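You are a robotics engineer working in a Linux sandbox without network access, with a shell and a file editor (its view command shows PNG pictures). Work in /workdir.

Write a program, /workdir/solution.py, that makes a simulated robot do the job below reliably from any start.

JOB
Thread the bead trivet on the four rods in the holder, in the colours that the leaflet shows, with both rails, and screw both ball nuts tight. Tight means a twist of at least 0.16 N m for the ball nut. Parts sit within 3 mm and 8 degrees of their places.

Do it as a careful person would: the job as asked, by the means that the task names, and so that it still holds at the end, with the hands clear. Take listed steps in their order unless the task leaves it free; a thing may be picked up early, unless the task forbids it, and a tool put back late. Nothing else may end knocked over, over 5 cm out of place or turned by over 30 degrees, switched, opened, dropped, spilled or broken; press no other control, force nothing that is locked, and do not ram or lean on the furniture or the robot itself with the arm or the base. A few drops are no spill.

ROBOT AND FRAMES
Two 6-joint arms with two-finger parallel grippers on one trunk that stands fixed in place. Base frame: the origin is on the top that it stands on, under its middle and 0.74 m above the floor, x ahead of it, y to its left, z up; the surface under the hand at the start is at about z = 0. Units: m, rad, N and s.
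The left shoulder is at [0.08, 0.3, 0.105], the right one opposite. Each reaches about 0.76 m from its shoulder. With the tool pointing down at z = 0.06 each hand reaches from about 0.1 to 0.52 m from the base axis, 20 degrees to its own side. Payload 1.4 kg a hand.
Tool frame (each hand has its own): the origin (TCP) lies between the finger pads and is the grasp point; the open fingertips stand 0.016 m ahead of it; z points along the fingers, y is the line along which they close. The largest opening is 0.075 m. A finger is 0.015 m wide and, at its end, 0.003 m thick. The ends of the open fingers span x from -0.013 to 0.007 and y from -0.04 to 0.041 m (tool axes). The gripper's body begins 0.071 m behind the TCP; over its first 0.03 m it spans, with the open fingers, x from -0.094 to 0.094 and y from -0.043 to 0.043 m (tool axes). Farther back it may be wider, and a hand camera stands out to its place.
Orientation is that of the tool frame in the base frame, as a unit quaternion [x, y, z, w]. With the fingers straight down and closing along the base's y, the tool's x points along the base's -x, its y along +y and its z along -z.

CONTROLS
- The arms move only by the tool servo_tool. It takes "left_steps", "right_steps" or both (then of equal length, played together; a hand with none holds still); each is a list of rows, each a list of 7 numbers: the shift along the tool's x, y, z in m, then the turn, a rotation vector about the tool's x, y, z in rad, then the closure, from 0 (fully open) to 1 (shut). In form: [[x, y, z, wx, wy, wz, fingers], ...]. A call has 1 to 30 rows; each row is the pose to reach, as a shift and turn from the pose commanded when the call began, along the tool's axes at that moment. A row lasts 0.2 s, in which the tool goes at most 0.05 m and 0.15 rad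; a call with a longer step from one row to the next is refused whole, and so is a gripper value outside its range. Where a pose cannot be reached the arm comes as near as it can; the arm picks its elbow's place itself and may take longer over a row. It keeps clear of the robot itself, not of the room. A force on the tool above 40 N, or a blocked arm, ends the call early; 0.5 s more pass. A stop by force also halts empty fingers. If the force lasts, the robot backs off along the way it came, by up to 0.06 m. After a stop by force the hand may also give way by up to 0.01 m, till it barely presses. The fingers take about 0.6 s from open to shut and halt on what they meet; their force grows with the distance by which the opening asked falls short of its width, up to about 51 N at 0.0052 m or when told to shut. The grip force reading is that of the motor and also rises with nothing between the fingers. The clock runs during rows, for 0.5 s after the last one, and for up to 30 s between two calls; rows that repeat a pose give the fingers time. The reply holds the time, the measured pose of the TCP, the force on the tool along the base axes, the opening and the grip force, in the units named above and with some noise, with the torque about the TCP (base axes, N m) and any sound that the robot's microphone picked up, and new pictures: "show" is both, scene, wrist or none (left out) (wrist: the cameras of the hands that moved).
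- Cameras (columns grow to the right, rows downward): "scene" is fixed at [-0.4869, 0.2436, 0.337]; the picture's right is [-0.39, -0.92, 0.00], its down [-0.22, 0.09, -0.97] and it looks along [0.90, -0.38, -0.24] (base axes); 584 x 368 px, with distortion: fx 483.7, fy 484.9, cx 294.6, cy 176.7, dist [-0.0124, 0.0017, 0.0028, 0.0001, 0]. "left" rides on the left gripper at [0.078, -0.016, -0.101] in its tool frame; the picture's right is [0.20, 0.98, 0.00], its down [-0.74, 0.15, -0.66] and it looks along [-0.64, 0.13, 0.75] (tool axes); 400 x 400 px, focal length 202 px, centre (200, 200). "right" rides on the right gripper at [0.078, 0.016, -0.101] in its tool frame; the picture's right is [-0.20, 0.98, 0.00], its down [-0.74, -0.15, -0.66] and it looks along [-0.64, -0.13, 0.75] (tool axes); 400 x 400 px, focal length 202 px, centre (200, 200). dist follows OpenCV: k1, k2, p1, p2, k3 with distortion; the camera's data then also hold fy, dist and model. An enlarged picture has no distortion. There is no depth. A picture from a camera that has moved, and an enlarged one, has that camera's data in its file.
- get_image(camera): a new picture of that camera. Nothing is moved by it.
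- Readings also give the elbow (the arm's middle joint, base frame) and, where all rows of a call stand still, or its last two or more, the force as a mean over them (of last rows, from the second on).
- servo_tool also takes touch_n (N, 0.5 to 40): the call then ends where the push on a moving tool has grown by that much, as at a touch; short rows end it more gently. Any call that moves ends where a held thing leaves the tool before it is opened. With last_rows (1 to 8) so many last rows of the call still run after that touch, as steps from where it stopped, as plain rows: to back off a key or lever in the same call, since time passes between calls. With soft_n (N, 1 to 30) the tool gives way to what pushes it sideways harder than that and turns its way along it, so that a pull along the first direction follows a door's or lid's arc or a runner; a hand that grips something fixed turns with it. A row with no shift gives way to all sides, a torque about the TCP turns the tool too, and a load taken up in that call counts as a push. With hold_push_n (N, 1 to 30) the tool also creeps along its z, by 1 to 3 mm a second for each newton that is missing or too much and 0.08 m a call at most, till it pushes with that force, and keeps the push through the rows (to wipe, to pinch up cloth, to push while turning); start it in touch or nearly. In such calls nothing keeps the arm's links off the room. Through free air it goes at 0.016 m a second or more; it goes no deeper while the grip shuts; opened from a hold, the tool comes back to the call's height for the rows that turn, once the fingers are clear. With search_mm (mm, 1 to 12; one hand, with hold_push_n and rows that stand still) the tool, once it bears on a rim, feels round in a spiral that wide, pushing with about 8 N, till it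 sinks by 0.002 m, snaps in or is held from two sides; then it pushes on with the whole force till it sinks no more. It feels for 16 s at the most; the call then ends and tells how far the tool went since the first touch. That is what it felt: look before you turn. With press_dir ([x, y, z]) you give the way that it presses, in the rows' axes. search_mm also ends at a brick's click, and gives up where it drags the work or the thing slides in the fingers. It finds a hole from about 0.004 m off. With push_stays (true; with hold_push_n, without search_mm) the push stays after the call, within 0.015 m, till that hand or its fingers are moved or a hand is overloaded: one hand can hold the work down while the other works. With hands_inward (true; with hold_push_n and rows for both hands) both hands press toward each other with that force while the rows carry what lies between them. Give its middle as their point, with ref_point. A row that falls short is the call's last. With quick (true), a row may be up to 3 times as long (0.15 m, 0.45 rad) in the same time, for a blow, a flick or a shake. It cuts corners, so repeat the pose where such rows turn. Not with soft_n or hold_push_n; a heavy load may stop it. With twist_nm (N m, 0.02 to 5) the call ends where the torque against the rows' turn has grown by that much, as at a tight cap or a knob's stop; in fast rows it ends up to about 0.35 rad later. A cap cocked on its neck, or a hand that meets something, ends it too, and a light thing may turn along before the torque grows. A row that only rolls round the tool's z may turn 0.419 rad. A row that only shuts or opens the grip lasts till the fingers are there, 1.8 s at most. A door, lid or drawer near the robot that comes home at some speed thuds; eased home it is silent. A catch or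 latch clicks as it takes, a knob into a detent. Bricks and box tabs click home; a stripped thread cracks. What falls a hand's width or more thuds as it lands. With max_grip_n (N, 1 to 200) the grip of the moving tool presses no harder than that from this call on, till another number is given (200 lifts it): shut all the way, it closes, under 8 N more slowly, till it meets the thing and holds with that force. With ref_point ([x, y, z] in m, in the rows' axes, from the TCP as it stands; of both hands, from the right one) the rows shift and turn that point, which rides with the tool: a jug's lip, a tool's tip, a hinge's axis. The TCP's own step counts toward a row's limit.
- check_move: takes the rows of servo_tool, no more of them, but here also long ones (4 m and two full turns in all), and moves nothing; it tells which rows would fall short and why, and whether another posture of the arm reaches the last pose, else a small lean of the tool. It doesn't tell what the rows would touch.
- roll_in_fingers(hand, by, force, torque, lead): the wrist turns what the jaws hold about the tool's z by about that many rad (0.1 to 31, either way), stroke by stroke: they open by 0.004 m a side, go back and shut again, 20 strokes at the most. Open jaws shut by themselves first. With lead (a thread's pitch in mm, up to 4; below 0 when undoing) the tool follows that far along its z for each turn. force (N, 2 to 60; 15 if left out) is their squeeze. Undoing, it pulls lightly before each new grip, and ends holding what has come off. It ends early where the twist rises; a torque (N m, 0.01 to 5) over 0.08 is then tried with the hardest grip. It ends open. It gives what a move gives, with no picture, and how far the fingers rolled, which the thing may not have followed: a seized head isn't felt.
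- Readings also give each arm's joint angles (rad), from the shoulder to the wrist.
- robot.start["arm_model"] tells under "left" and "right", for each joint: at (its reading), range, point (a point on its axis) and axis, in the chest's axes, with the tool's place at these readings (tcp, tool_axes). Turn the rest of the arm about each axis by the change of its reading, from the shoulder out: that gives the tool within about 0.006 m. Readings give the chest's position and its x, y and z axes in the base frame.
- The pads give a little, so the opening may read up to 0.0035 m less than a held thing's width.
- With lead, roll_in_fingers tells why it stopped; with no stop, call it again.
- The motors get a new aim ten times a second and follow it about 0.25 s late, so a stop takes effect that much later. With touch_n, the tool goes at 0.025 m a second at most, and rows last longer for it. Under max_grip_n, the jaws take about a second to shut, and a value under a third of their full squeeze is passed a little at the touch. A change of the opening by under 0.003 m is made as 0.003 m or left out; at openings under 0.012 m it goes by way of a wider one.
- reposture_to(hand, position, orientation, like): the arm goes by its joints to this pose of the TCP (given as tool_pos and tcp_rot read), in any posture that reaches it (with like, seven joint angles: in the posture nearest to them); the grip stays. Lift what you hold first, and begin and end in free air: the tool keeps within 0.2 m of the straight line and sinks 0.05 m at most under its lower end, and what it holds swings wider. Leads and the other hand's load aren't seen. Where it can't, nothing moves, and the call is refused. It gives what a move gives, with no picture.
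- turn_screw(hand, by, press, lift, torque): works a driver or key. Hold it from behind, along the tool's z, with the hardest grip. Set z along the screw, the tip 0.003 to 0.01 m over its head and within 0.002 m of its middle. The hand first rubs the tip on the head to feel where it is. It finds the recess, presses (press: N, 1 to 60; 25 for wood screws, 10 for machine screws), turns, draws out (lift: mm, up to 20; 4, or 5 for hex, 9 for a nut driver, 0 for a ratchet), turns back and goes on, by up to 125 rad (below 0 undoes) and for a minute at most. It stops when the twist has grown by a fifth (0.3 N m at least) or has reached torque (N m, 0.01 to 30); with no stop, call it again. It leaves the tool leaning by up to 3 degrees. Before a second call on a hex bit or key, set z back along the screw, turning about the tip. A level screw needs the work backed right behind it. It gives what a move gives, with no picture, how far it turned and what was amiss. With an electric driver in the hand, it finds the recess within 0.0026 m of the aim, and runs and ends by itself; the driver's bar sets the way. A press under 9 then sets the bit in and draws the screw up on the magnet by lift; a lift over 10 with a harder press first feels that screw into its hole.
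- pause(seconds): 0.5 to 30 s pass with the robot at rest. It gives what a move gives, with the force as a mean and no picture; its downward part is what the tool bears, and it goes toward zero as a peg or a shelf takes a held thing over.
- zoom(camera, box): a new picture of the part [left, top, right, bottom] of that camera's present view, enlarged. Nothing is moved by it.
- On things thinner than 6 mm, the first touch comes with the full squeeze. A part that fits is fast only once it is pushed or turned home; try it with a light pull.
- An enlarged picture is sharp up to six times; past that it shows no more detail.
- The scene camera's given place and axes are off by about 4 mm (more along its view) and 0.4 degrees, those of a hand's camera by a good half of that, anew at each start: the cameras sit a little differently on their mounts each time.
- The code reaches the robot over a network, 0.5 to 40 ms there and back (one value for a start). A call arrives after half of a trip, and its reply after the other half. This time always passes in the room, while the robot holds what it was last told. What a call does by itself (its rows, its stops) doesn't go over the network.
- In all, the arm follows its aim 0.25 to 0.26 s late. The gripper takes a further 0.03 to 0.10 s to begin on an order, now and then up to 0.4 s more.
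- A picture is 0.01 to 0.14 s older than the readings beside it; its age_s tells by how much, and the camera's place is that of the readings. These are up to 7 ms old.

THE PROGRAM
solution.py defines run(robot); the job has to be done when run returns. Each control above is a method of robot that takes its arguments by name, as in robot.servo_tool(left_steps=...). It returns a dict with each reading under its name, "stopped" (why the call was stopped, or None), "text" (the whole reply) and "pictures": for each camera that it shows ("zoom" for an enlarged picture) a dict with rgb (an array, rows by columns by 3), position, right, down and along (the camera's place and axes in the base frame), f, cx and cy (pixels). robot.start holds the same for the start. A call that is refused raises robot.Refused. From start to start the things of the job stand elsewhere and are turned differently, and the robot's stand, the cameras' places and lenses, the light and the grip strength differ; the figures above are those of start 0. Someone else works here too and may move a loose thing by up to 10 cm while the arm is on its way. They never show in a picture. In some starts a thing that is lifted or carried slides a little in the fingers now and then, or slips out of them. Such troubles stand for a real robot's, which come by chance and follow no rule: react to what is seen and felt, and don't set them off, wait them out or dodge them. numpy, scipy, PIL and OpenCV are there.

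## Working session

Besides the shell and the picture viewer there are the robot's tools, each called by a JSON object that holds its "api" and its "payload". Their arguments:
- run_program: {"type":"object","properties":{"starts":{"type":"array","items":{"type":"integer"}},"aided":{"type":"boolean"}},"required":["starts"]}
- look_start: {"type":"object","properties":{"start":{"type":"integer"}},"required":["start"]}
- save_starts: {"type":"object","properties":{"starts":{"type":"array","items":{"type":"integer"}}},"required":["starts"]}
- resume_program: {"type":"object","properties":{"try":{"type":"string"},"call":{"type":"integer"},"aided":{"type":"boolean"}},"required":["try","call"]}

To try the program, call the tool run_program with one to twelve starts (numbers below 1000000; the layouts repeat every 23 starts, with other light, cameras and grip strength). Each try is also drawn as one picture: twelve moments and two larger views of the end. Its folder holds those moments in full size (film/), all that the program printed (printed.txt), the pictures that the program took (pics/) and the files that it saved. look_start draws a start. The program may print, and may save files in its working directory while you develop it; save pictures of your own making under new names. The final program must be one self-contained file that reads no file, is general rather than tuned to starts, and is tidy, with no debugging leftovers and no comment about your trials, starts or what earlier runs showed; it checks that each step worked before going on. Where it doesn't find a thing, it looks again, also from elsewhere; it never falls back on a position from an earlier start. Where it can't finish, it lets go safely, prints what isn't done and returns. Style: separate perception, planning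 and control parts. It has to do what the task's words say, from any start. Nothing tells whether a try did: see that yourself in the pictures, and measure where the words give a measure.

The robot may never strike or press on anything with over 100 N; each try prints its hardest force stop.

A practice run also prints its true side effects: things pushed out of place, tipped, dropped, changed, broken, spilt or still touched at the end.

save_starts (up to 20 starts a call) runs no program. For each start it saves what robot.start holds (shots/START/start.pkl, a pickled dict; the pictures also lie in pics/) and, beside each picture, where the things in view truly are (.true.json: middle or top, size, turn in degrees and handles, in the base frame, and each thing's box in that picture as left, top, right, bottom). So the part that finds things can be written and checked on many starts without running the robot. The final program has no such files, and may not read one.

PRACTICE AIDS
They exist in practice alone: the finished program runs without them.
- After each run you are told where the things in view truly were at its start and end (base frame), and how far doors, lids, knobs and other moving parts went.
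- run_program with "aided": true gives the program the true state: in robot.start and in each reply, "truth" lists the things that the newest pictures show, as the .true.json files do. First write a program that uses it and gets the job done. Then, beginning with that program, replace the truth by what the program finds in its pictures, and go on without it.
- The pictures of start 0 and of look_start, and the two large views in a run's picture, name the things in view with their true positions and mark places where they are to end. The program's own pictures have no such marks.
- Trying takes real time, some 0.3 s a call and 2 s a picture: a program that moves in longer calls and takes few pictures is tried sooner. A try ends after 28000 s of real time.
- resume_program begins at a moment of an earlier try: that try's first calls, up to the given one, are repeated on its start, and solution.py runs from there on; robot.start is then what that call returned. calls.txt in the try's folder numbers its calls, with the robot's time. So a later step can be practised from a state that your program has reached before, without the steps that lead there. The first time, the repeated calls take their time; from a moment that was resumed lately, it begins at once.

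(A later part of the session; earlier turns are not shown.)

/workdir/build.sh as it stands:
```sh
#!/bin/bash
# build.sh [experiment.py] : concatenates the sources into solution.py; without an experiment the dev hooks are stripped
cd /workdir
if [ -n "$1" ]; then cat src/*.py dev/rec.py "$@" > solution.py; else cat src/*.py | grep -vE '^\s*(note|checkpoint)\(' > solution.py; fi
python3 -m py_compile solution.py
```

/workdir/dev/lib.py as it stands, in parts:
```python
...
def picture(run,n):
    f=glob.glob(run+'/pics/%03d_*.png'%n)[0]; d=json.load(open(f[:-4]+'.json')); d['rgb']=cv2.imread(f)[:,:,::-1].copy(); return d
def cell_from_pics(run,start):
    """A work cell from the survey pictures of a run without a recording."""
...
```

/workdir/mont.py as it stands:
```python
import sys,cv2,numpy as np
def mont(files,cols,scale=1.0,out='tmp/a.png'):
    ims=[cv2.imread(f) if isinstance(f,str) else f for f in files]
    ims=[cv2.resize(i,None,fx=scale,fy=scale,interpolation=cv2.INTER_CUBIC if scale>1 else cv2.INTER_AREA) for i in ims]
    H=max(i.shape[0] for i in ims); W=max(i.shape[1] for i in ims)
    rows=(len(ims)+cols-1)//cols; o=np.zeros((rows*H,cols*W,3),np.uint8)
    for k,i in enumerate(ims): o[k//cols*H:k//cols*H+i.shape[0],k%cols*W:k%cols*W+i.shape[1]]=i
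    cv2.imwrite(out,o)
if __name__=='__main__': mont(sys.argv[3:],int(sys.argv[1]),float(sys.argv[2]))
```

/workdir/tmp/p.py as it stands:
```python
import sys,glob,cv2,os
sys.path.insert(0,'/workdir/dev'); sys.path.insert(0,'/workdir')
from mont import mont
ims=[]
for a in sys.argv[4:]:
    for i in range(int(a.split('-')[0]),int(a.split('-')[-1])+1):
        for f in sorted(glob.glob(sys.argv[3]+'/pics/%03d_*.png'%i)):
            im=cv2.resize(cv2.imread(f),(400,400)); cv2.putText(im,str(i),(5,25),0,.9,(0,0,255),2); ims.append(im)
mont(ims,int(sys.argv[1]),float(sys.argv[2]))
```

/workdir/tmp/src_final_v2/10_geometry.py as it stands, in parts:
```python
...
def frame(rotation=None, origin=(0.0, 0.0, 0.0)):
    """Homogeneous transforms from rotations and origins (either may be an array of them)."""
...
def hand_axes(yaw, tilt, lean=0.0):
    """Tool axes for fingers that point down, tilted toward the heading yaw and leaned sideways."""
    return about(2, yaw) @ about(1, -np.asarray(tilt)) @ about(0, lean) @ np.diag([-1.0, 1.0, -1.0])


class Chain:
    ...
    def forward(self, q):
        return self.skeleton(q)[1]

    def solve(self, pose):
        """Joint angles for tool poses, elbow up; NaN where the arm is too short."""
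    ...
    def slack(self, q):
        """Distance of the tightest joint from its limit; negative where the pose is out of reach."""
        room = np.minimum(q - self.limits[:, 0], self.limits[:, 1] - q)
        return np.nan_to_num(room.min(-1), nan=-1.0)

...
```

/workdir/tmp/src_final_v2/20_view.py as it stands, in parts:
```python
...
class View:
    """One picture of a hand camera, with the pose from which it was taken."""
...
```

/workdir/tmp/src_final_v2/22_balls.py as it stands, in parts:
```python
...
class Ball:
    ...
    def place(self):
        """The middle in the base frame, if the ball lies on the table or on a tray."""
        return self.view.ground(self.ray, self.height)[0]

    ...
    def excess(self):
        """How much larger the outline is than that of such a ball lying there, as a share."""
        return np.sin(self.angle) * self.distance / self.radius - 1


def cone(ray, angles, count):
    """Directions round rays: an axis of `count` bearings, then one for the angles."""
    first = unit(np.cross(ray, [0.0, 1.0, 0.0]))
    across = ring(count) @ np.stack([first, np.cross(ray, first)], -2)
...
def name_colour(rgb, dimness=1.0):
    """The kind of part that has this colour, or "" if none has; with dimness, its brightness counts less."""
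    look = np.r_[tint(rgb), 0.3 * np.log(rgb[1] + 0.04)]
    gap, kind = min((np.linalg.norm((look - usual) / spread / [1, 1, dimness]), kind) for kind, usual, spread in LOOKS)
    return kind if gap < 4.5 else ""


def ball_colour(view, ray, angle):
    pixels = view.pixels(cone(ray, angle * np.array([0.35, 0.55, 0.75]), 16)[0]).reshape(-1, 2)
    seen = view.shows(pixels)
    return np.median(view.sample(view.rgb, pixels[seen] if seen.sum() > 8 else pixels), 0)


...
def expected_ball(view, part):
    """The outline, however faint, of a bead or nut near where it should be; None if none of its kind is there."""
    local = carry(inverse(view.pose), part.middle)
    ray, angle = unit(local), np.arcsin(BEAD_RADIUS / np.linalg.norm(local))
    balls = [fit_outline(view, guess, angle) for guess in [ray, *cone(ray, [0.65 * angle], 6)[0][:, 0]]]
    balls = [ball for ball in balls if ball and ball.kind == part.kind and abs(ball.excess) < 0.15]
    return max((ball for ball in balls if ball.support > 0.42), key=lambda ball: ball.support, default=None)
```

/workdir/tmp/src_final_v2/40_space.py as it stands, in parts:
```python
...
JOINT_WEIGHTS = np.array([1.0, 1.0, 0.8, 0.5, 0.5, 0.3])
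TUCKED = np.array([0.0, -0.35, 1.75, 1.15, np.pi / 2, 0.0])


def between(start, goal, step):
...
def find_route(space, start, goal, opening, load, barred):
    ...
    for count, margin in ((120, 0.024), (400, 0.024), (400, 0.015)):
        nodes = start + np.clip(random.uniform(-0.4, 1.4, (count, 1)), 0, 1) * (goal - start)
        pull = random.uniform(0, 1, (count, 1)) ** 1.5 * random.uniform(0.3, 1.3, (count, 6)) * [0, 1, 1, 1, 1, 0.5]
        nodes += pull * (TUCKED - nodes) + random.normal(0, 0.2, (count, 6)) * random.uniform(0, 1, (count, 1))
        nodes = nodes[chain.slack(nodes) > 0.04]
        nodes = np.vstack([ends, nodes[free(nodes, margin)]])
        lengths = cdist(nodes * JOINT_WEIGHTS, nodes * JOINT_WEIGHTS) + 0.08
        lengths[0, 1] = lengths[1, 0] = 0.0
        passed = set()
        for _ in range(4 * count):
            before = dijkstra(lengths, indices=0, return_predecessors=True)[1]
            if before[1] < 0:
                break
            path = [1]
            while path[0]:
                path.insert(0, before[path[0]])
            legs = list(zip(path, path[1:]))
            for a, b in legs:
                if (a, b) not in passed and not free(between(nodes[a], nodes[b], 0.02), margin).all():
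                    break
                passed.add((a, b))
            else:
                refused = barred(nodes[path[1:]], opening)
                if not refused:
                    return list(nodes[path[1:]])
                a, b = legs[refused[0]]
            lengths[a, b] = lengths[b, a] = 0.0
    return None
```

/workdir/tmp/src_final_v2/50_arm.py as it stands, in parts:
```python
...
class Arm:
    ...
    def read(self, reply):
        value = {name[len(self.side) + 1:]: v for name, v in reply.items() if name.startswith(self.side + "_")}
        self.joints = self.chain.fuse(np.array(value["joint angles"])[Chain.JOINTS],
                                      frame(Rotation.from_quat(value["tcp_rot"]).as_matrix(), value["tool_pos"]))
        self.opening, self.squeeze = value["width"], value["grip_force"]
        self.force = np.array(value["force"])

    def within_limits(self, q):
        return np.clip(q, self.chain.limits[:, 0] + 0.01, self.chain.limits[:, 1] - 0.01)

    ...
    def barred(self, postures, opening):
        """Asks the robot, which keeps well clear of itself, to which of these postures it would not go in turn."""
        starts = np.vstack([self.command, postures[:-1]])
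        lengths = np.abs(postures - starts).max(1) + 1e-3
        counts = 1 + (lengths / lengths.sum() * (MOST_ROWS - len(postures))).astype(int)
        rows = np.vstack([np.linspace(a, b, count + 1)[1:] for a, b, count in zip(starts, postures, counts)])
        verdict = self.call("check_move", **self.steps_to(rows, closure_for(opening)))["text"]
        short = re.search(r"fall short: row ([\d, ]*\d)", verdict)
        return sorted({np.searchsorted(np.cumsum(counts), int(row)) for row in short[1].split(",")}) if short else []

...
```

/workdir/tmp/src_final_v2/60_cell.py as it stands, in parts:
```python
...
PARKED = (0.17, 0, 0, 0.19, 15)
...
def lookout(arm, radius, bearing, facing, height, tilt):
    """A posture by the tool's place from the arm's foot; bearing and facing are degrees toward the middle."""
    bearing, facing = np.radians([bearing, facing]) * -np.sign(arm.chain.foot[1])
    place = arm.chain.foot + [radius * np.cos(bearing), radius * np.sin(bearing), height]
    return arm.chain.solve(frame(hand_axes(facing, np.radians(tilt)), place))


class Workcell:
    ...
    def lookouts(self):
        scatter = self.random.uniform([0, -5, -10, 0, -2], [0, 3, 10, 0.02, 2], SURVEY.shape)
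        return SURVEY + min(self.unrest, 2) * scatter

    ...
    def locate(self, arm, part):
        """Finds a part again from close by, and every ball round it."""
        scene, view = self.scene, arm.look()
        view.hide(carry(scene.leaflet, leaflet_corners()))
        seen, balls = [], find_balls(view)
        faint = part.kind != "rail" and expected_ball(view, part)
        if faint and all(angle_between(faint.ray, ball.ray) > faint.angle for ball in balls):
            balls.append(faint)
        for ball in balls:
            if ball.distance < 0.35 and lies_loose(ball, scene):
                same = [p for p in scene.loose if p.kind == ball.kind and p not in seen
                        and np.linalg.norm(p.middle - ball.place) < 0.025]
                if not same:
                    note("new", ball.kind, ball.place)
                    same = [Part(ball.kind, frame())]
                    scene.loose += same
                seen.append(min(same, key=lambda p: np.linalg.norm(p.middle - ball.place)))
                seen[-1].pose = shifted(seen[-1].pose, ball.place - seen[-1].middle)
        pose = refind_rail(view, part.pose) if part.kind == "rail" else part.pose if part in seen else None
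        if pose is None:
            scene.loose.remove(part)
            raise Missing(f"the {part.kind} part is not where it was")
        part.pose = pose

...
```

View /workdir/tmp/a.png

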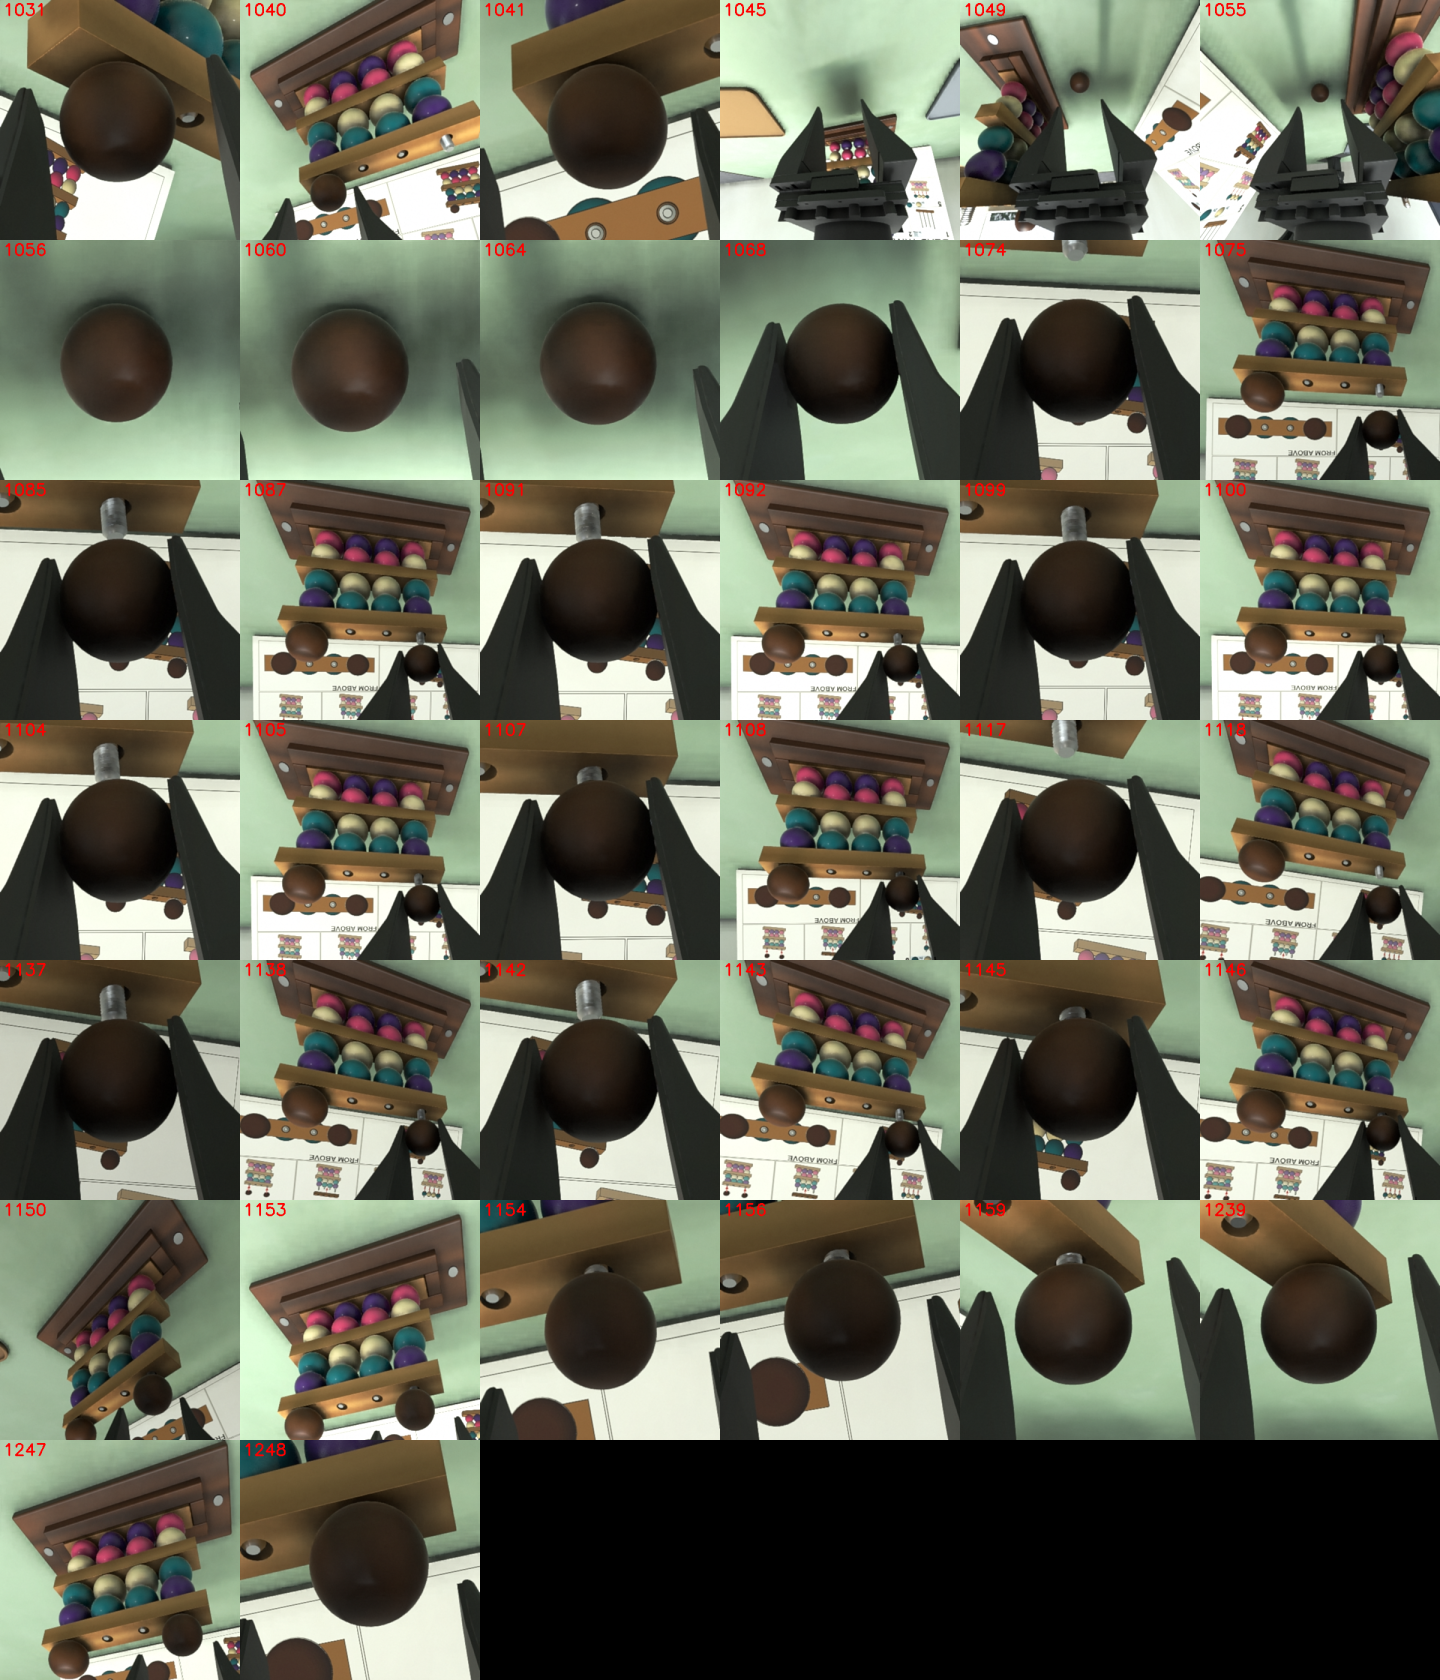

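```bash
cd /workdir && python3 - <<'E'
import re
def sub(f,a,b):
    s=open(f).read(); assert s.count(a)==1,(f,a,s.count(a)); open(f,'w').write(s.replace(a,b))
sub('src/22_balls.py','''        return np.sin(self.angle) * self.distance / self.radius - 1
''','''        return np.sin(self.angle) * self.distance / self.radius - 1

    def passes_for(self, kind):
        """Whether it has the colour of this kind of part, be it in the light or in the hand's shadow."""
        return kind in (self.kind, name_colour(ball_colour(self.view, self.ray, self.angle), dimness=4.0))
''')
sub('src/22_balls.py','''    balls = [ball for ball in balls if ball and ball.kind == part.kind and abs(ball.excess) < 0.15]
    return max((ball for ball in balls if ball.support > 0.42), key=lambda ball: ball.support, default=None)''',
'''    balls = [replace(ball, kind=part.kind) for ball in balls if ball and ball.passes_for(part.kind)]
    balls = [ball for ball in balls if ball.support > 0.42 and abs(ball.excess) < 0.15]
    return max(balls, key=lambda ball: ball.support, default=None)''')
sub('src/60_cell.py','''                same = [p for p in scene.loose if p.kind == ball.kind and p not in seen
                        and np.linalg.norm(p.middle - ball.place) < 0.025]
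''','''                same = [p for p in scene.loose if p not in seen and np.linalg.norm(p.middle - ball.place) < 0.025
                        and ball.passes_for(p.kind)]
''')
sub('src/60_cell.py','''                seen.append(min(same, key=lambda p: np.linalg.norm(p.middle - ball.place)))
''','''                seen.append(min(same, key=lambda p: (p.kind != ball.kind, np.linalg.norm(p.middle - ball.place))))
                ball.kind = seen[-1].kind
''')
sub('src/60_cell.py','''    return arm.chain.solve(frame(hand_axes(facing, np.radians(tilt)), place))''',
'''    return arm.within_limits(arm.chain.solve(frame(hand_axes(facing, np.radians(tilt)), place)), 0.04)''')
sub('src/50_arm.py','''    def within_limits(self, q):
        return np.clip(q, self.chain.limits[:, 0] + 0.01, self.chain.limits[:, 1] - 0.01)''',
'''    def within_limits(self, q, margin=0.01):
        return np.clip(q, self.chain.limits[:, 0] + margin, self.chain.limits[:, 1] - margin)''')
sub('src/50_arm.py','''        starts = np.vstack([self.command, postures[:-1]])
''','''        postures = self.within_limits(postures)
        starts = np.vstack([self.command, postures[:-1]])
''')
sub('src/40_space.py','''        passed = set()
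        for _ in range(4 * count):
            before = dijkstra(lengths, indices=0, return_predecessors=True)[1]
            if before[1] < 0:
                break
''','''        passed, refusals = set(), 0
        for _ in range(4 * count):
            before = dijkstra(lengths, indices=0, return_predecessors=True)[1]
            if before[1] < 0 or refusals == MOST_REFUSALS:
                break
''')
sub('src/40_space.py','''                a, b = legs[refused[0]]
''','''                (a, b), refusals = legs[refused[0]], refusals + 1
''')
sub('src/40_space.py','''TUCKED = np.array([0.0, -0.35, 1.75, 1.15, np.pi / 2, 0.0])
''','''TUCKED = np.array([0.0, -0.35, 1.75, 1.15, np.pi / 2, 0.0])
MOST_REFUSALS = 40
''')
E
cat > tmp/c55b.py <<'E'
exec(open('/workdir/dev/lib.py').read())
import copy
run='runs/037_start55'
cell=cell_from_pics(run,55)
loose0=cell.scene.loose
for n,side in ((647,1),(705,1),(4202,0),(4202,1),(6473,1)):
    if not glob.glob(run+'/pics/%d_%s.png'%(n,('left','right')[side])): continue
    cell.scene.loose=copy.deepcopy(loose0)
    part=min([p for p in cell.scene.loose if p.kind=='cream'],key=lambda p:p.place[1])
    arm=cell.arms[side]; arm.look=lambda: View(picture(run,n),arm.calibration,.045)
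    before=part.place.copy()
    cell.locate(arm,part); print(n,(part.place-before)*1e3,len(cell.scene.loose)-len(loose0))
for arm in cell.arms:
    for u in (0,1,2,2):
        cell.unrest=u
        Q=np.array([lookout(arm,*s) for s in cell.lookouts()])
        print(arm.side,u,arm.chain.slack(Q),arm.chain.forward(Q)[:,2,3])
    print(arm.chain.slack(lookout(arm,*PARKED)))
E
python3 tmp/c55b.py
```

```text
misfit 0.0013876571871498198
647 [ 0.6327 -0.0785  0.    ] 0
705 [ 0.3556  1.4412 -0.    ] 0
4202 [-0.3084  0.1483  0.    ] 0
6473 [0.4881 1.8042 0.    ] 0
left 0 [0.0791 0.0909 0.0791 0.0775 0.0775 0.0775] [0.16 0.16 0.16 0.25 0.25 0.25]
left 1 [0.04   0.04   0.0464 0.0894 0.0548 0.04  ] [0.174  0.1778 0.1668 0.2517 0.2512 0.2553]
left 2 [0.04  0.04  0.04  0.04  0.04  0.068] [0.1817 0.173  0.1965 0.2988 0.2883 0.2546]
left 2 [0.04   0.04   0.04   0.067  0.0794 0.04  ] [0.1948 0.1949 0.1953 0.2516 0.2506 0.2956]
0.11582624721481638
right 0 [0.0789 0.0907 0.0789 0.0773 0.0773 0.0773] [0.16 0.16 0.16 0.25 0.25 0.25]
right 1 [0.04   0.04   0.04   0.04   0.0837 0.04  ] [0.1724 0.1761 0.179  0.2701 0.2537 0.2701]
right 2 [0.04   0.04   0.0964 0.04   0.0424 0.04  ] [0.1861 0.1817 0.1636 0.2998 0.2578 0.2735]
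right 2 [0.04   0.04   0.1026 0.04   0.04   0.04  ] [0.1867 0.1956 0.1628 0.2836 0.2908 0.2702]
0.11562800902381731
```

```bash
cd /workdir && ./build.sh && python3 dev/lint.py | grep -v "unused local"; diff tmp/final_v2.py solution.py; cp solution.py tmp/final_v3.py; python3 -c "import solution"
```

```text
unused globals ['run']
unused members []
stored only []
long lines [] lines 2505
465a466,469
>     def passes_for(self, kind):
>         """Whether it has the colour of this kind of part, be it in the light or in the hand's shadow."""
>         return kind in (self.kind, name_colour(ball_colour(self.view, self.ray, self.angle), dimness=4.0))
> 
564,565c568,570
<     balls = [ball for ball in balls if ball and ball.kind == part.kind and abs(ball.excess) < 0.15]
<     return max((ball for ball in balls if ball.support > 0.42), key=lambda ball: ball.support, default=None)
---
>     balls = [replace(ball, kind=part.kind) for ball in balls if ball and ball.passes_for(part.kind)]
>     balls = [ball for ball in balls if ball.support > 0.42 and abs(ball.excess) < 0.15]
>     return max(balls, key=lambda ball: ball.support, default=None)
1269a1275
> MOST_REFUSALS = 40
1302c1308
<         passed = set()
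---
>         passed, refusals = set(), 0
1305c1311
<             if before[1] < 0:
---
>             if before[1] < 0 or refusals == MOST_REFUSALS:
1319c1325
<                 a, b = legs[refused[0]]
---
>                 (a, b), refusals = legs[refused[0]], refusals + 1
1700,1701c1706,1707
<     def within_limits(self, q):
<         return np.clip(q, self.chain.limits[:, 0] + 0.01, self.chain.limits[:, 1] - 0.01)
---
>     def within_limits(self, q, margin=0.01):
>         return np.clip(q, self.chain.limits[:, 0] + margin, self.chain.limits[:, 1] - margin)
1738a1745
>         postures = self.within_limits(postures)
1910c1917
<     return arm.chain.solve(frame(hand_axes(facing, np.radians(tilt)), place))
---
>     return arm.within_limits(arm.chain.solve(frame(hand_axes(facing, np.radians(tilt)), place)), 0.04)
2046,2047c2053,2054
<                 same = [p for p in scene.loose if p.kind == ball.kind and p not in seen
<                         and np.linalg.norm(p.middle - ball.place) < 0.025]
---
>                 same = [p for p in scene.loose if p not in seen and np.linalg.norm(p.middle - ball.place) < 0.025
>                         and ball.passes_for(p.kind)]
2051c2058,2059
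<                 seen.append(min(same, key=lambda p: np.linalg.norm(p.middle - ball.place)))
---
>                 seen.append(min(same, key=lambda p: (p.kind != ball.kind, np.linalg.norm(p.middle - ball.place))))
>                 ball.kind = seen[-1].kind
```

{"api": "run_program", "payload": {"starts": [60,63,64,80], "aided": false}}

```text
start 60: the program ran to its end; ended at 1343 s after 1036 calls; force stops 0; side effects: none; picture: runs/039_start60/film.png
truly, at the start (base frame, m): trivet bead middle [0.32, -0.344, 0.015], turned -92.0 degrees; trivet bead middle [0.274, 0.231, 0.015], turned -92.0 degrees; trivet bead middle [0.324, -0.236, 0.015], turned -92.0 degrees; trivet bead middle [0.328, 0.229, 0.015], turned -92.0 degrees; trivet bead middle [0.276, 0.285, 0.015], turned -92.0 degrees; trivet bead middle [0.271, 0.123, 0.015], turned -92.0 degrees; trivet bead middle [0.268, -0.288, 0.015], turned -92.0 degrees; trivet rail middle [0.434, 0.255, 0.007], turned -77.0 degrees; trivet bead middle [0.318, -0.398, 0.015], turned -92.0 degrees; trivet bead middle [0.273, 0.177, 0.015], turned -92.0 degrees; trivet bead middle [0.33, 0.283, 0.015], turned -92.0 degrees; trivet bead middle [0.322, -0.29, 0.015], turned -92.0 degrees; trivet bead middle [0.264, -0.396, 0.015], turned -92.0 degrees; trivet bead middle [0.27, -0.234, 0.015], turned -92.0 degrees; trivet bead middle [0.266, -0.342, 0.015], turned -92.0 degrees; trivet bead middle [0.327, 0.175, 0.015], turned -92.0 degrees
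truly, at the end (base frame, m): trivet bead middle [0.344, -0.093, 0.056], turned 17.0 degrees; trivet bead middle [0.345, -0.04, 0.113], turned -145.0 degrees; trivet bead middle [0.344, -0.093, 0.035], turned -80.0 degrees; trivet bead middle [0.345, -0.04, 0.035], turned -52.0 degrees; trivet bead middle [0.345, -0.067, 0.056], turned -118.0 degrees; trivet bead middle [0.344, -0.12, 0.035], turned -94.0 degrees; trivet bead middle [0.344, -0.12, 0.056], turned -4.0 degrees; trivet rail middle [0.345, -0.079, 0.074], turned -90.0 degrees; trivet bead middle [0.345, -0.119, 0.092], turned -33.0 degrees; trivet bead middle [0.345, -0.04, 0.056], turned -80.0 degrees; trivet bead middle [0.345, -0.093, 0.092], turned -111.0 degrees; trivet bead middle [0.345, -0.04, 0.092], turned -44.0 degrees; trivet bead middle [0.344, -0.066, 0.035], turned 17.0 degrees; trivet bead middle [0.345, -0.093, 0.113], turned -21.0 degrees; trivet bead middle [0.345, -0.119, 0.113], turned -112.0 degrees; trivet rail middle [0.345, -0.079, 0.131], turned 90.0 degrees
Setback after 6 parts: the pink part has not gone onto its rod.
The trivet is threaded and both nuts are tight.

start 63: the program ran to its end; ended at 1341 s after 1069 calls; force stops 0; side effects: none; picture: runs/039_start63/film.png
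truly, at the start (base frame, m): trivet bead middle [0.597, -0.343, 0.015], turned -37.0 degrees; trivet bead middle [0.173, 0.048, 0.015], turned -43.0 degrees; trivet bead middle [0.289, 0.014, 0.015], turned -43.0 degrees; trivet bead middle [0.511, -0.278, 0.015], turned -37.0 degrees; trivet bead middle [0.21, 0.088, 0.015], turned -43.0 degrees; trivet bead middle [0.134, 0.085, 0.015], turned -43.0 degrees; trivet bead middle [0.252, -0.025, 0.015], turned -43.0 degrees; trivet bead middle [0.521, -0.354, 0.015], turned -37.0 degrees; trivet rail middle [0.371, 0.105, 0.007], turned 130.0 degrees; trivet bead middle [0.64, -0.376, 0.015], turned -37.0 degrees; trivet bead middle [0.213, 0.011, 0.015], turned -43.0 degrees; trivet bead middle [0.17, 0.125, 0.015], turned -43.0 degrees; trivet bead middle [0.554, -0.311, 0.015], turned -37.0 degrees; trivet bead middle [0.607, -0.419, 0.015], turned -37.0 degrees; trivet bead middle [0.478, -0.321, 0.015], turned -37.0 degrees; trivet bead middle [0.564, -0.386, 0.015], turned -37.0 degrees
truly, at the end (base frame, m): trivet bead middle [0.397, -0.121, 0.056], turned -118.0 degrees; trivet bead middle [0.435, -0.159, 0.113], turned -108.0 degrees; trivet bead middle [0.416, -0.14, 0.035], turned -153.0 degrees; trivet bead middle [0.435, -0.16, 0.035], turned -51.0 degrees; trivet bead middle [0.435, -0.159, 0.056], turned -102.0 degrees; trivet bead middle [0.379, -0.103, 0.035], turned -128.0 degrees; trivet bead middle [0.416, -0.14, 0.056], turned -153.0 degrees; trivet bead middle [0.416, -0.14, 0.092], turned -63.0 degrees; trivet rail middle [0.407, -0.131, 0.074], turned 135.0 degrees; trivet bead middle [0.398, -0.121, 0.113], turned -114.0 degrees; trivet bead middle [0.398, -0.121, 0.092], turned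 -159.0 degrees; trivet bead middle [0.379, -0.103, 0.056], turned -113.0 degrees; trivet bead middle [0.379, -0.103, 0.092], turned -24.0 degrees; trivet bead middle [0.379, -0.103, 0.113], turned -24.0 degrees; trivet bead middle [0.435, -0.159, 0.092], turned -42.0 degrees; trivet bead middle [0.416, -0.14, 0.113], turned -33.0 degrees
The trivet is threaded and both nuts are tight.

start 64: the program ran to its end; ended at 1798 s after 1343 calls; force stops 0; side effects: none; picture: runs/039_start64/film.png
truly, at the start (base frame, m): trivet bead middle [0.331, -0.386, 0.015], turned -88.0 degrees; trivet bead middle [0.293, 0.236, 0.015], turned -77.0 degrees; trivet bead middle [0.37, 0.143, 0.015], turned -77.0 degrees; trivet bead middle [0.327, -0.278, 0.015], turned -88.0 degrees; trivet bead middle [0.346, 0.248, 0.015], turned -77.0 degrees; trivet bead middle [0.282, 0.289, 0.015], turned -77.0 degrees; trivet bead middle [0.317, 0.131, 0.015], turned -77.0 degrees; trivet bead middle [0.275, -0.334, 0.015], turned -88.0 degrees; trivet rail middle [0.565, 0.228, 0.007], turned -121.0 degrees; trivet bead middle [0.333, -0.44, 0.015], turned -88.0 degrees; trivet bead middle [0.305, 0.184, 0.015], turned -77.0 degrees; trivet bead middle [0.334, 0.301, 0.015], turned -77.0 degrees; trivet bead middle [0.329, -0.332, 0.015], turned -88.0 degrees; trivet bead middle [0.279, -0.442, 0.015], turned -88.0 degrees; trivet bead middle [0.273, -0.28, 0.015], turned -88.0 degrees; trivet bead middle [0.277, -0.388, 0.015], turned -88.0 degrees
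truly, at the end (base frame, m): trivet bead middle [0.345, -0.094, 0.056], turned 2.0 degrees; trivet bead middle [0.344, -0.067, 0.035], turned -69.0 degrees; trivet bead middle [0.345, -0.041, 0.035], turned -42.0 degrees; trivet bead middle [0.345, -0.067, 0.092], turned -121.0 degrees; trivet bead middle [0.345, -0.068, 0.056], turned -138.0 degrees; trivet bead middle [0.344, -0.12, 0.035], turned -99.0 degrees; trivet bead middle [0.345, -0.12, 0.056], turned 6.0 degrees; trivet rail middle [0.345, -0.08, 0.131], turned 89.0 degrees; trivet bead middle [0.345, -0.12, 0.092], turned -17.0 degrees; trivet bead middle [0.345, -0.093, 0.092], turned -92.0 degrees; trivet bead middle [0.345, -0.094, 0.035], turned 12.0 degrees; trivet bead middle [0.345, -0.093, 0.113], turned -2.0 degrees; trivet bead middle [0.345, -0.12, 0.113], turned -107.0 degrees; trivet rail middle [0.345, -0.081, 0.074], turned -91.0 degrees; ball nut middle [0.117, -0.258, 0.013], turned 94.0 degrees; ball nut middle [0.345, -0.12, 0.15], turned 4.0 degrees
Setback after 2 parts: the purple part is not where it was.
Setback after 6 parts: the pink part has moved.
Setback after 19 parts: the left arm was stopped: stopped in row 6 (left hand): the held thing left the tool; the commanded pose is now the measured one.
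Setback after 19 parts: the nut part lies another way up.
Setback after 19 parts: the nut part has moved.
Setback after 19 parts: the nut part has moved.
Setback after 19 parts: the nut part does not show where it should be.
Setback after 19 parts: the nut part does not show where it should be.
Setback after 19 parts: the nut part does not show where it should be.
Setback after 19 parts: the nut part does not show where it should be.
Setback after 19 parts: the nut part lies another way up.
Setback after 19 parts: the nut part lies another way up.
Setback after 19 parts: the nut part does not show where it should be.
Setback after 19 parts: the nut part is not where it was.
Setback after 19 parts: the nut part lies another way up.
Setback after 19 parts: the nut part does not show where it should be.
Setback after 19 parts: the nut part is not where it was.
Setback after 19 parts: no way was found to take a nut part.
Setback after 19 parts: no way was found to take a nut part.
Setback after 19 parts: no way was found to take a nut part.
Setback after 19 parts: no way was found to take a nut part.
Not done: nut on rod 4; tightening 1 of the nuts (no way was found to take a nut part).

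start 80: the program ran to its end; ended at 2006 s after 1577 calls; force stops 0; side effects: none; picture: runs/039_start80/film.png
truly, at the start (base frame, m): trivet bead middle [0.188, 0.069, 0.015], turned -119.0 degrees; trivet bead middle [0.439, 0.368, 0.015], turned -143.0 degrees; trivet bead middle [0.385, 0.26, 0.015], turned -143.0 degrees; trivet bead middle [0.241, 0.163, 0.015], turned -119.0 degrees; trivet bead middle [0.471, 0.325, 0.015], turned -143.0 degrees; trivet bead middle [0.352, 0.303, 0.015], turned -143.0 degrees; trivet bead middle [0.167, 0.142, 0.015], turned -119.0 degrees; trivet rail middle [0.652, 0.259, 0.007], turned -114.0 degrees; trivet bead middle [0.162, 0.022, 0.015], turned -119.0 degrees; trivet bead middle [0.396, 0.336, 0.015], turned -143.0 degrees; trivet bead middle [0.514, 0.357, 0.015], turned -143.0 degrees; trivet bead middle [0.214, 0.116, 0.015], turned -119.0 degrees; trivet bead middle [0.115, 0.048, 0.015], turned -119.0 degrees; trivet bead middle [0.193, 0.189, 0.015], turned -119.0 degrees; trivet bead middle [0.141, 0.095, 0.015], turned -119.0 degrees; trivet bead middle [0.428, 0.292, 0.015], turned -143.0 degrees
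truly, at the end (base frame, m): trivet bead middle [0.409, 0.133, 0.056], turned -35.0 degrees; trivet bead middle [0.372, 0.096, 0.113], turned -156.0 degrees; trivet bead middle [0.391, 0.115, 0.035], turned -116.0 degrees; trivet bead middle [0.391, 0.115, 0.056], turned -22.0 degrees; trivet bead middle [0.391, 0.115, 0.092], turned -120.0 degrees; trivet bead middle [0.371, 0.095, 0.035], turned -131.0 degrees; trivet bead middle [0.428, 0.152, 0.035], turned -135.0 degrees; trivet bead middle [0.409, 0.134, 0.092], turned 11.0 degrees; trivet rail middle [0.4, 0.125, 0.131], turned 46.0 degrees; trivet bead middle [0.372, 0.096, 0.092], turned -62.0 degrees; trivet bead middle [0.372, 0.096, 0.056], turned -141.0 degrees; trivet bead middle [0.428, 0.152, 0.056], turned -144.0 degrees; trivet bead middle [0.39, 0.115, 0.113], turned -6.0 degrees; trivet bead middle [0.428, 0.153, 0.113], turned -33.0 degrees; trivet bead middle [0.41, 0.134, 0.113], turned -79.0 degrees; trivet bead middle [0.428, 0.152, 0.092], turned -14.0 degrees
Setback after 17 parts: the rail part has moved.
Setback after 19 parts: no way was found to take a nut part.
Setback after 19 parts: no way was found to take a nut part.
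Setback after 19 parts: no way was found to take a nut part.
Setback after 19 parts: no way was found to take a nut part.
Setback after 19 parts: no way was found to take a nut part.
Setback after 19 parts: no way was found to take a nut part.
Setback after 19 parts: no way was found to take a nut part.
Setback after 19 parts: no way was found to take a nut part.
The trivet is threaded and both nuts are tight.
```

```bash
cd /workdir; ls runs/039_start64/pics | grep png | sort -n | awk -F_ '$1>1030' | tr '\n' ' '; echo; awk '$1>960 {printf "%s:%s:%s ", $1,$2,substr($4,1,3)}' runs/039_start64/calls.txt | cut -c1-2500
```

```text
1031_right.png 1034_right.png 1037_right.png 1038_zoom.png 1039_zoom.png 1042_right.png 1043_zoom.png 1044_zoom.png 1047_right.png 1048_zoom.png 1049_zoom.png 1053_right.png 1054_zoom.png 1061_left.png 1068_right.png 1072_right.png 1073_zoom.png 1080_zoom.png 1085_zoom.png 1089_zoom.png 1098_right.png 1099_zoom.png 1105_left.png 1106_zoom.png 1112_right.png 1113_zoom.png 1119_left.png 1120_zoom.png 1126_right.png 1127_zoom.png 1134_left.png 1135_zoom.png 1141_right.png 1142_zoom.png 1146_zoom.png 1152_right.png 1156_right.png 1157_zoom.png 1164_right.png 1165_zoom.png 1175_zoom.png 1179_zoom.png 1189_zoom.png 1198_left.png 1201_left.png 1204_left.png 1207_left.png 1210_left.png 1211_zoom.png 1212_zoom.png 1215_left.png 1216_zoom.png 1217_zoom.png 1220_left.png 1221_zoom.png 1222_zoom.png 1227_right.png 1230_right.png 1233_right.png 1236_right.png 1237_zoom.png 1238_zoom.png 1241_right.png 1242_zoom.png 1243_zoom.png 1246_right.png 1247_zoom.png 1248_zoom.png 1254_left.png 1257_left.png 1260_left.png 1263_left.png 1264_zoom.png 1265_zoom.png 1268_left.png 1269_zoom.png 1270_zoom.png 1273_left.png 1274_zoom.png 1275_zoom.png 1280_right.png 1283_right.png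 1286_right.png 1289_right.png 1290_zoom.png 1291_zoom.png 1294_right.png 1295_zoom.png 1296_zoom.png 1299_right.png 1300_zoom.png 1301_zoom.png 1306_left.png 1309_left.png 1312_left.png 1315_left.png 1316_zoom.png 1317_zoom.png 1320_left.png 1321_zoom.png 1322_zoom.png 1325_left.png 1326_zoom.png 1327_zoom.png 1332_right.png 1336_right.png 1339_right.png 1342_right.png 1343_zoom.png 1344_zoom.png 1347_right.png 1348_zoom.png 1349_zoom.png 1352_right.png 1353_zoom.png 1354_zoom.png 1359_left.png 1362_left.png 1365_left.png 1368_left.png 1369_zoom.png 1370_zoom.png 1373_left.png 1374_zoom.png 1375_zoom.png 1378_left.png 1379_zoom.png 1380_zoom.png 1385_right.png 1388_right.png 1391_right.png 1394_right.png 1395_zoom.png 1396_zoom.png 1399_right.png 1400_zoom.png 1401_zoom.png 1404_right.png 1405_zoom.png 1406_zoom.png 
961:1114.8:che 962:1117.3:ser 963:1117.3:get 964:1117.4:zoo 965:1117.4:zoo 966:1117.5:che 967:1119.6:ser 968:1119.7:che 969:1121.8:ser 970:1121.8:get 971:1121.8:che 972:1124.8:ser 973:1124.8:get 974:1124.9:che 975:1127.8:ser 976:1127.8:get 977:1127.8:che 978:1130.0:ser 979:1130.0:get 980:1130.0:zoo 981:1130.1:zoo 982:1130.1:che 983:1133.1:ser 984:1133.1:get 985:1133.1:zoo 986:1133.2:zoo 987:1133.2:che 988:1135.8:ser 989:1135.8:get 990:1135.8:zoo 991:1135.9:zoo 992:1150.2:che 993:1150.2:che 994:1154.0:ser 995:1154.0:get 996:1154.8:zoo 997:1174.9:che 998:1178.0:ser 999:1178.0:che 1000:1178.1:che 1001:1178.1:che 1002:1182.0:ser 1003:1182.1:get 1004:1206.3:che 1005:1210.1:ser 1006:1210.1:che 1007:1210.3:che 1008:1214.2:ser 1009:1214.3:get 1010:1231.2:che 1011:1231.2:che 1012:1232.4:ser 1013:1232.4:get 1014:1233.2:zoo 1015:1234.5:ser 1016:1235.2:rep 1017:1236.3:ser 1018:1237.1:rep 1019:1237.9:rep 1020:1239.2:ser 1021:1239.2:zoo 1022:1241.7:ser 1023:1243.2:ser 1024:1244.5:ser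 1025:1246.2:ser 1026:1246.3:zoo 1027:1264.8:che 1028:1264.9:che 1029:1269.2:ser 1030:1269.2:zoo 1031:1271.1:ser 1032:1273.0:ser 1033:1273.9:ser 1034:1275.7:ser 1035:1276.0:che 1036:1276.0:che 1037:1279.9:ser 1038:1279.9:get 1039:1280.6:zoo 1040:1281.1:che 1041:1284.7:ser 1042:1284.7:che 1043:1285.0:che 1044:1289.9:ser 1045:1289.9:get 1046:1291.1:zoo 1047:1292.1:che 1048:1296.9:ser 1049:1296.9:che 1050:1297.0:che 1051:1300.7:ser 1052:1300.8:get 1053:1301.6:zoo 1054:1302.2:che 1055:1306.1:ser 1056:1306.1:che 1057:1306.3:che 1058:1311.5:ser 1059:1311.5:get 1060:1312.6:zoo 1061:1313.5:che 1062:1318.2:ser 1063:1318.3:che 1064:1318.5:che 1065:1323.7:ser 1066:1323.7:get 1067:1324.7:zoo 1068:1354.7:che 1069:1360.1:ser 1070:1360.1:che 1071:1360.5:che 1072:1366.0:ser 1073:1366.0:get 1074:1367.2:zoo 1075:1397.0:che 1076:1402.8:ser 1077:1402.8:che 1078:1402.9:che 1079:1408.4:ser 1080:1408.4:get 1081:1409.3:zoo 1082:1410.6:ser 1083:1411.3:rep 1084:1412.5:ser 1085:1412.5:zoo 1086:1414.1:ser 1087:1439.5:che 1088:1439.5:che 1089:1440.9:ser 1090:1440.9:get 1091:1442.2:che 1092:1442.4:che 1093:1445.5:ser 1094:1445.5:get 1095:1446.7:zoo 1096:1472.1:che 1097:1477.0:ser 1098:1477.1:che 1099:1477.1:che 1100:1477.2:che 1101:1480.5:ser 1102:1480.5:get 1103:1481.1:zoo 1104:1482.4:ser 1105:1483.2:rep 1106:1484.3:ser 1107:1485.0:rep 1108:1485.8:rep 1109:1486.9:ser 1110:1487.7:rep 1111:1488.4:rep 1112:1489.6:ser 1113:1489.6:zoo 1114:1490.4:rep 1115:1491.2:rep 1116:1492.3:ser 1117:1492.3:zoo 1118:1493.2:rep 1119:1493.9
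```

View /workdir/runs/039_start64/film.png

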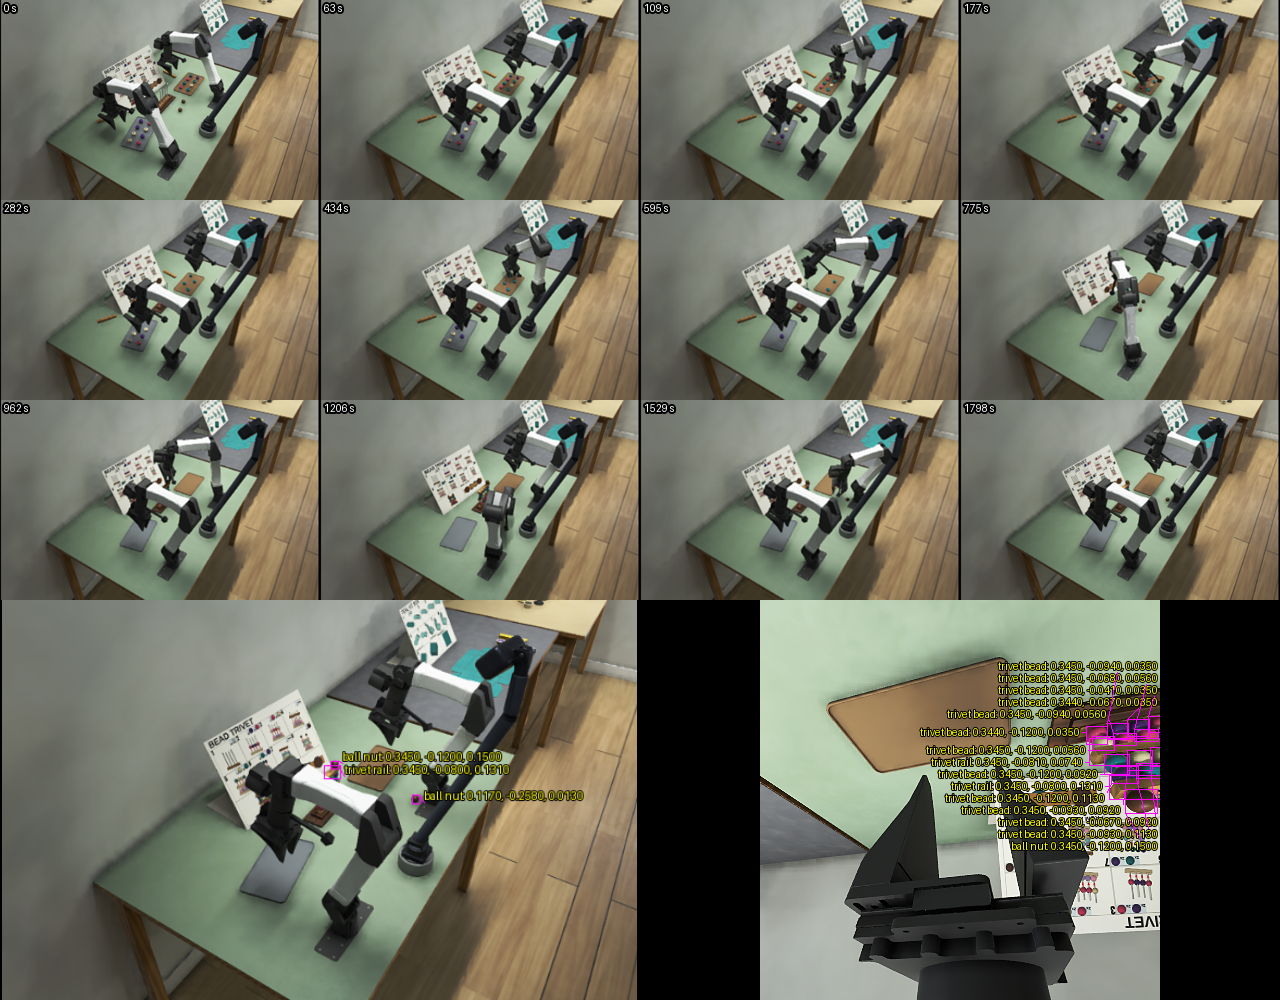

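{"api": "save_starts", "payload": {"starts": [64,80]}}

```text
shots/64: start.pkl, pics/000_scene.true.json, pics/000_right.true.json, pics/000_left.true.json
shots/80: start.pkl, pics/000_scene.true.json, pics/000_right.true.json, pics/000_left.true.json
```

```bash
cd /workdir && python3 tmp/p.py 7 0.55 runs/039_start64 975-1008 1047-1189
```

```text
(no output)
```

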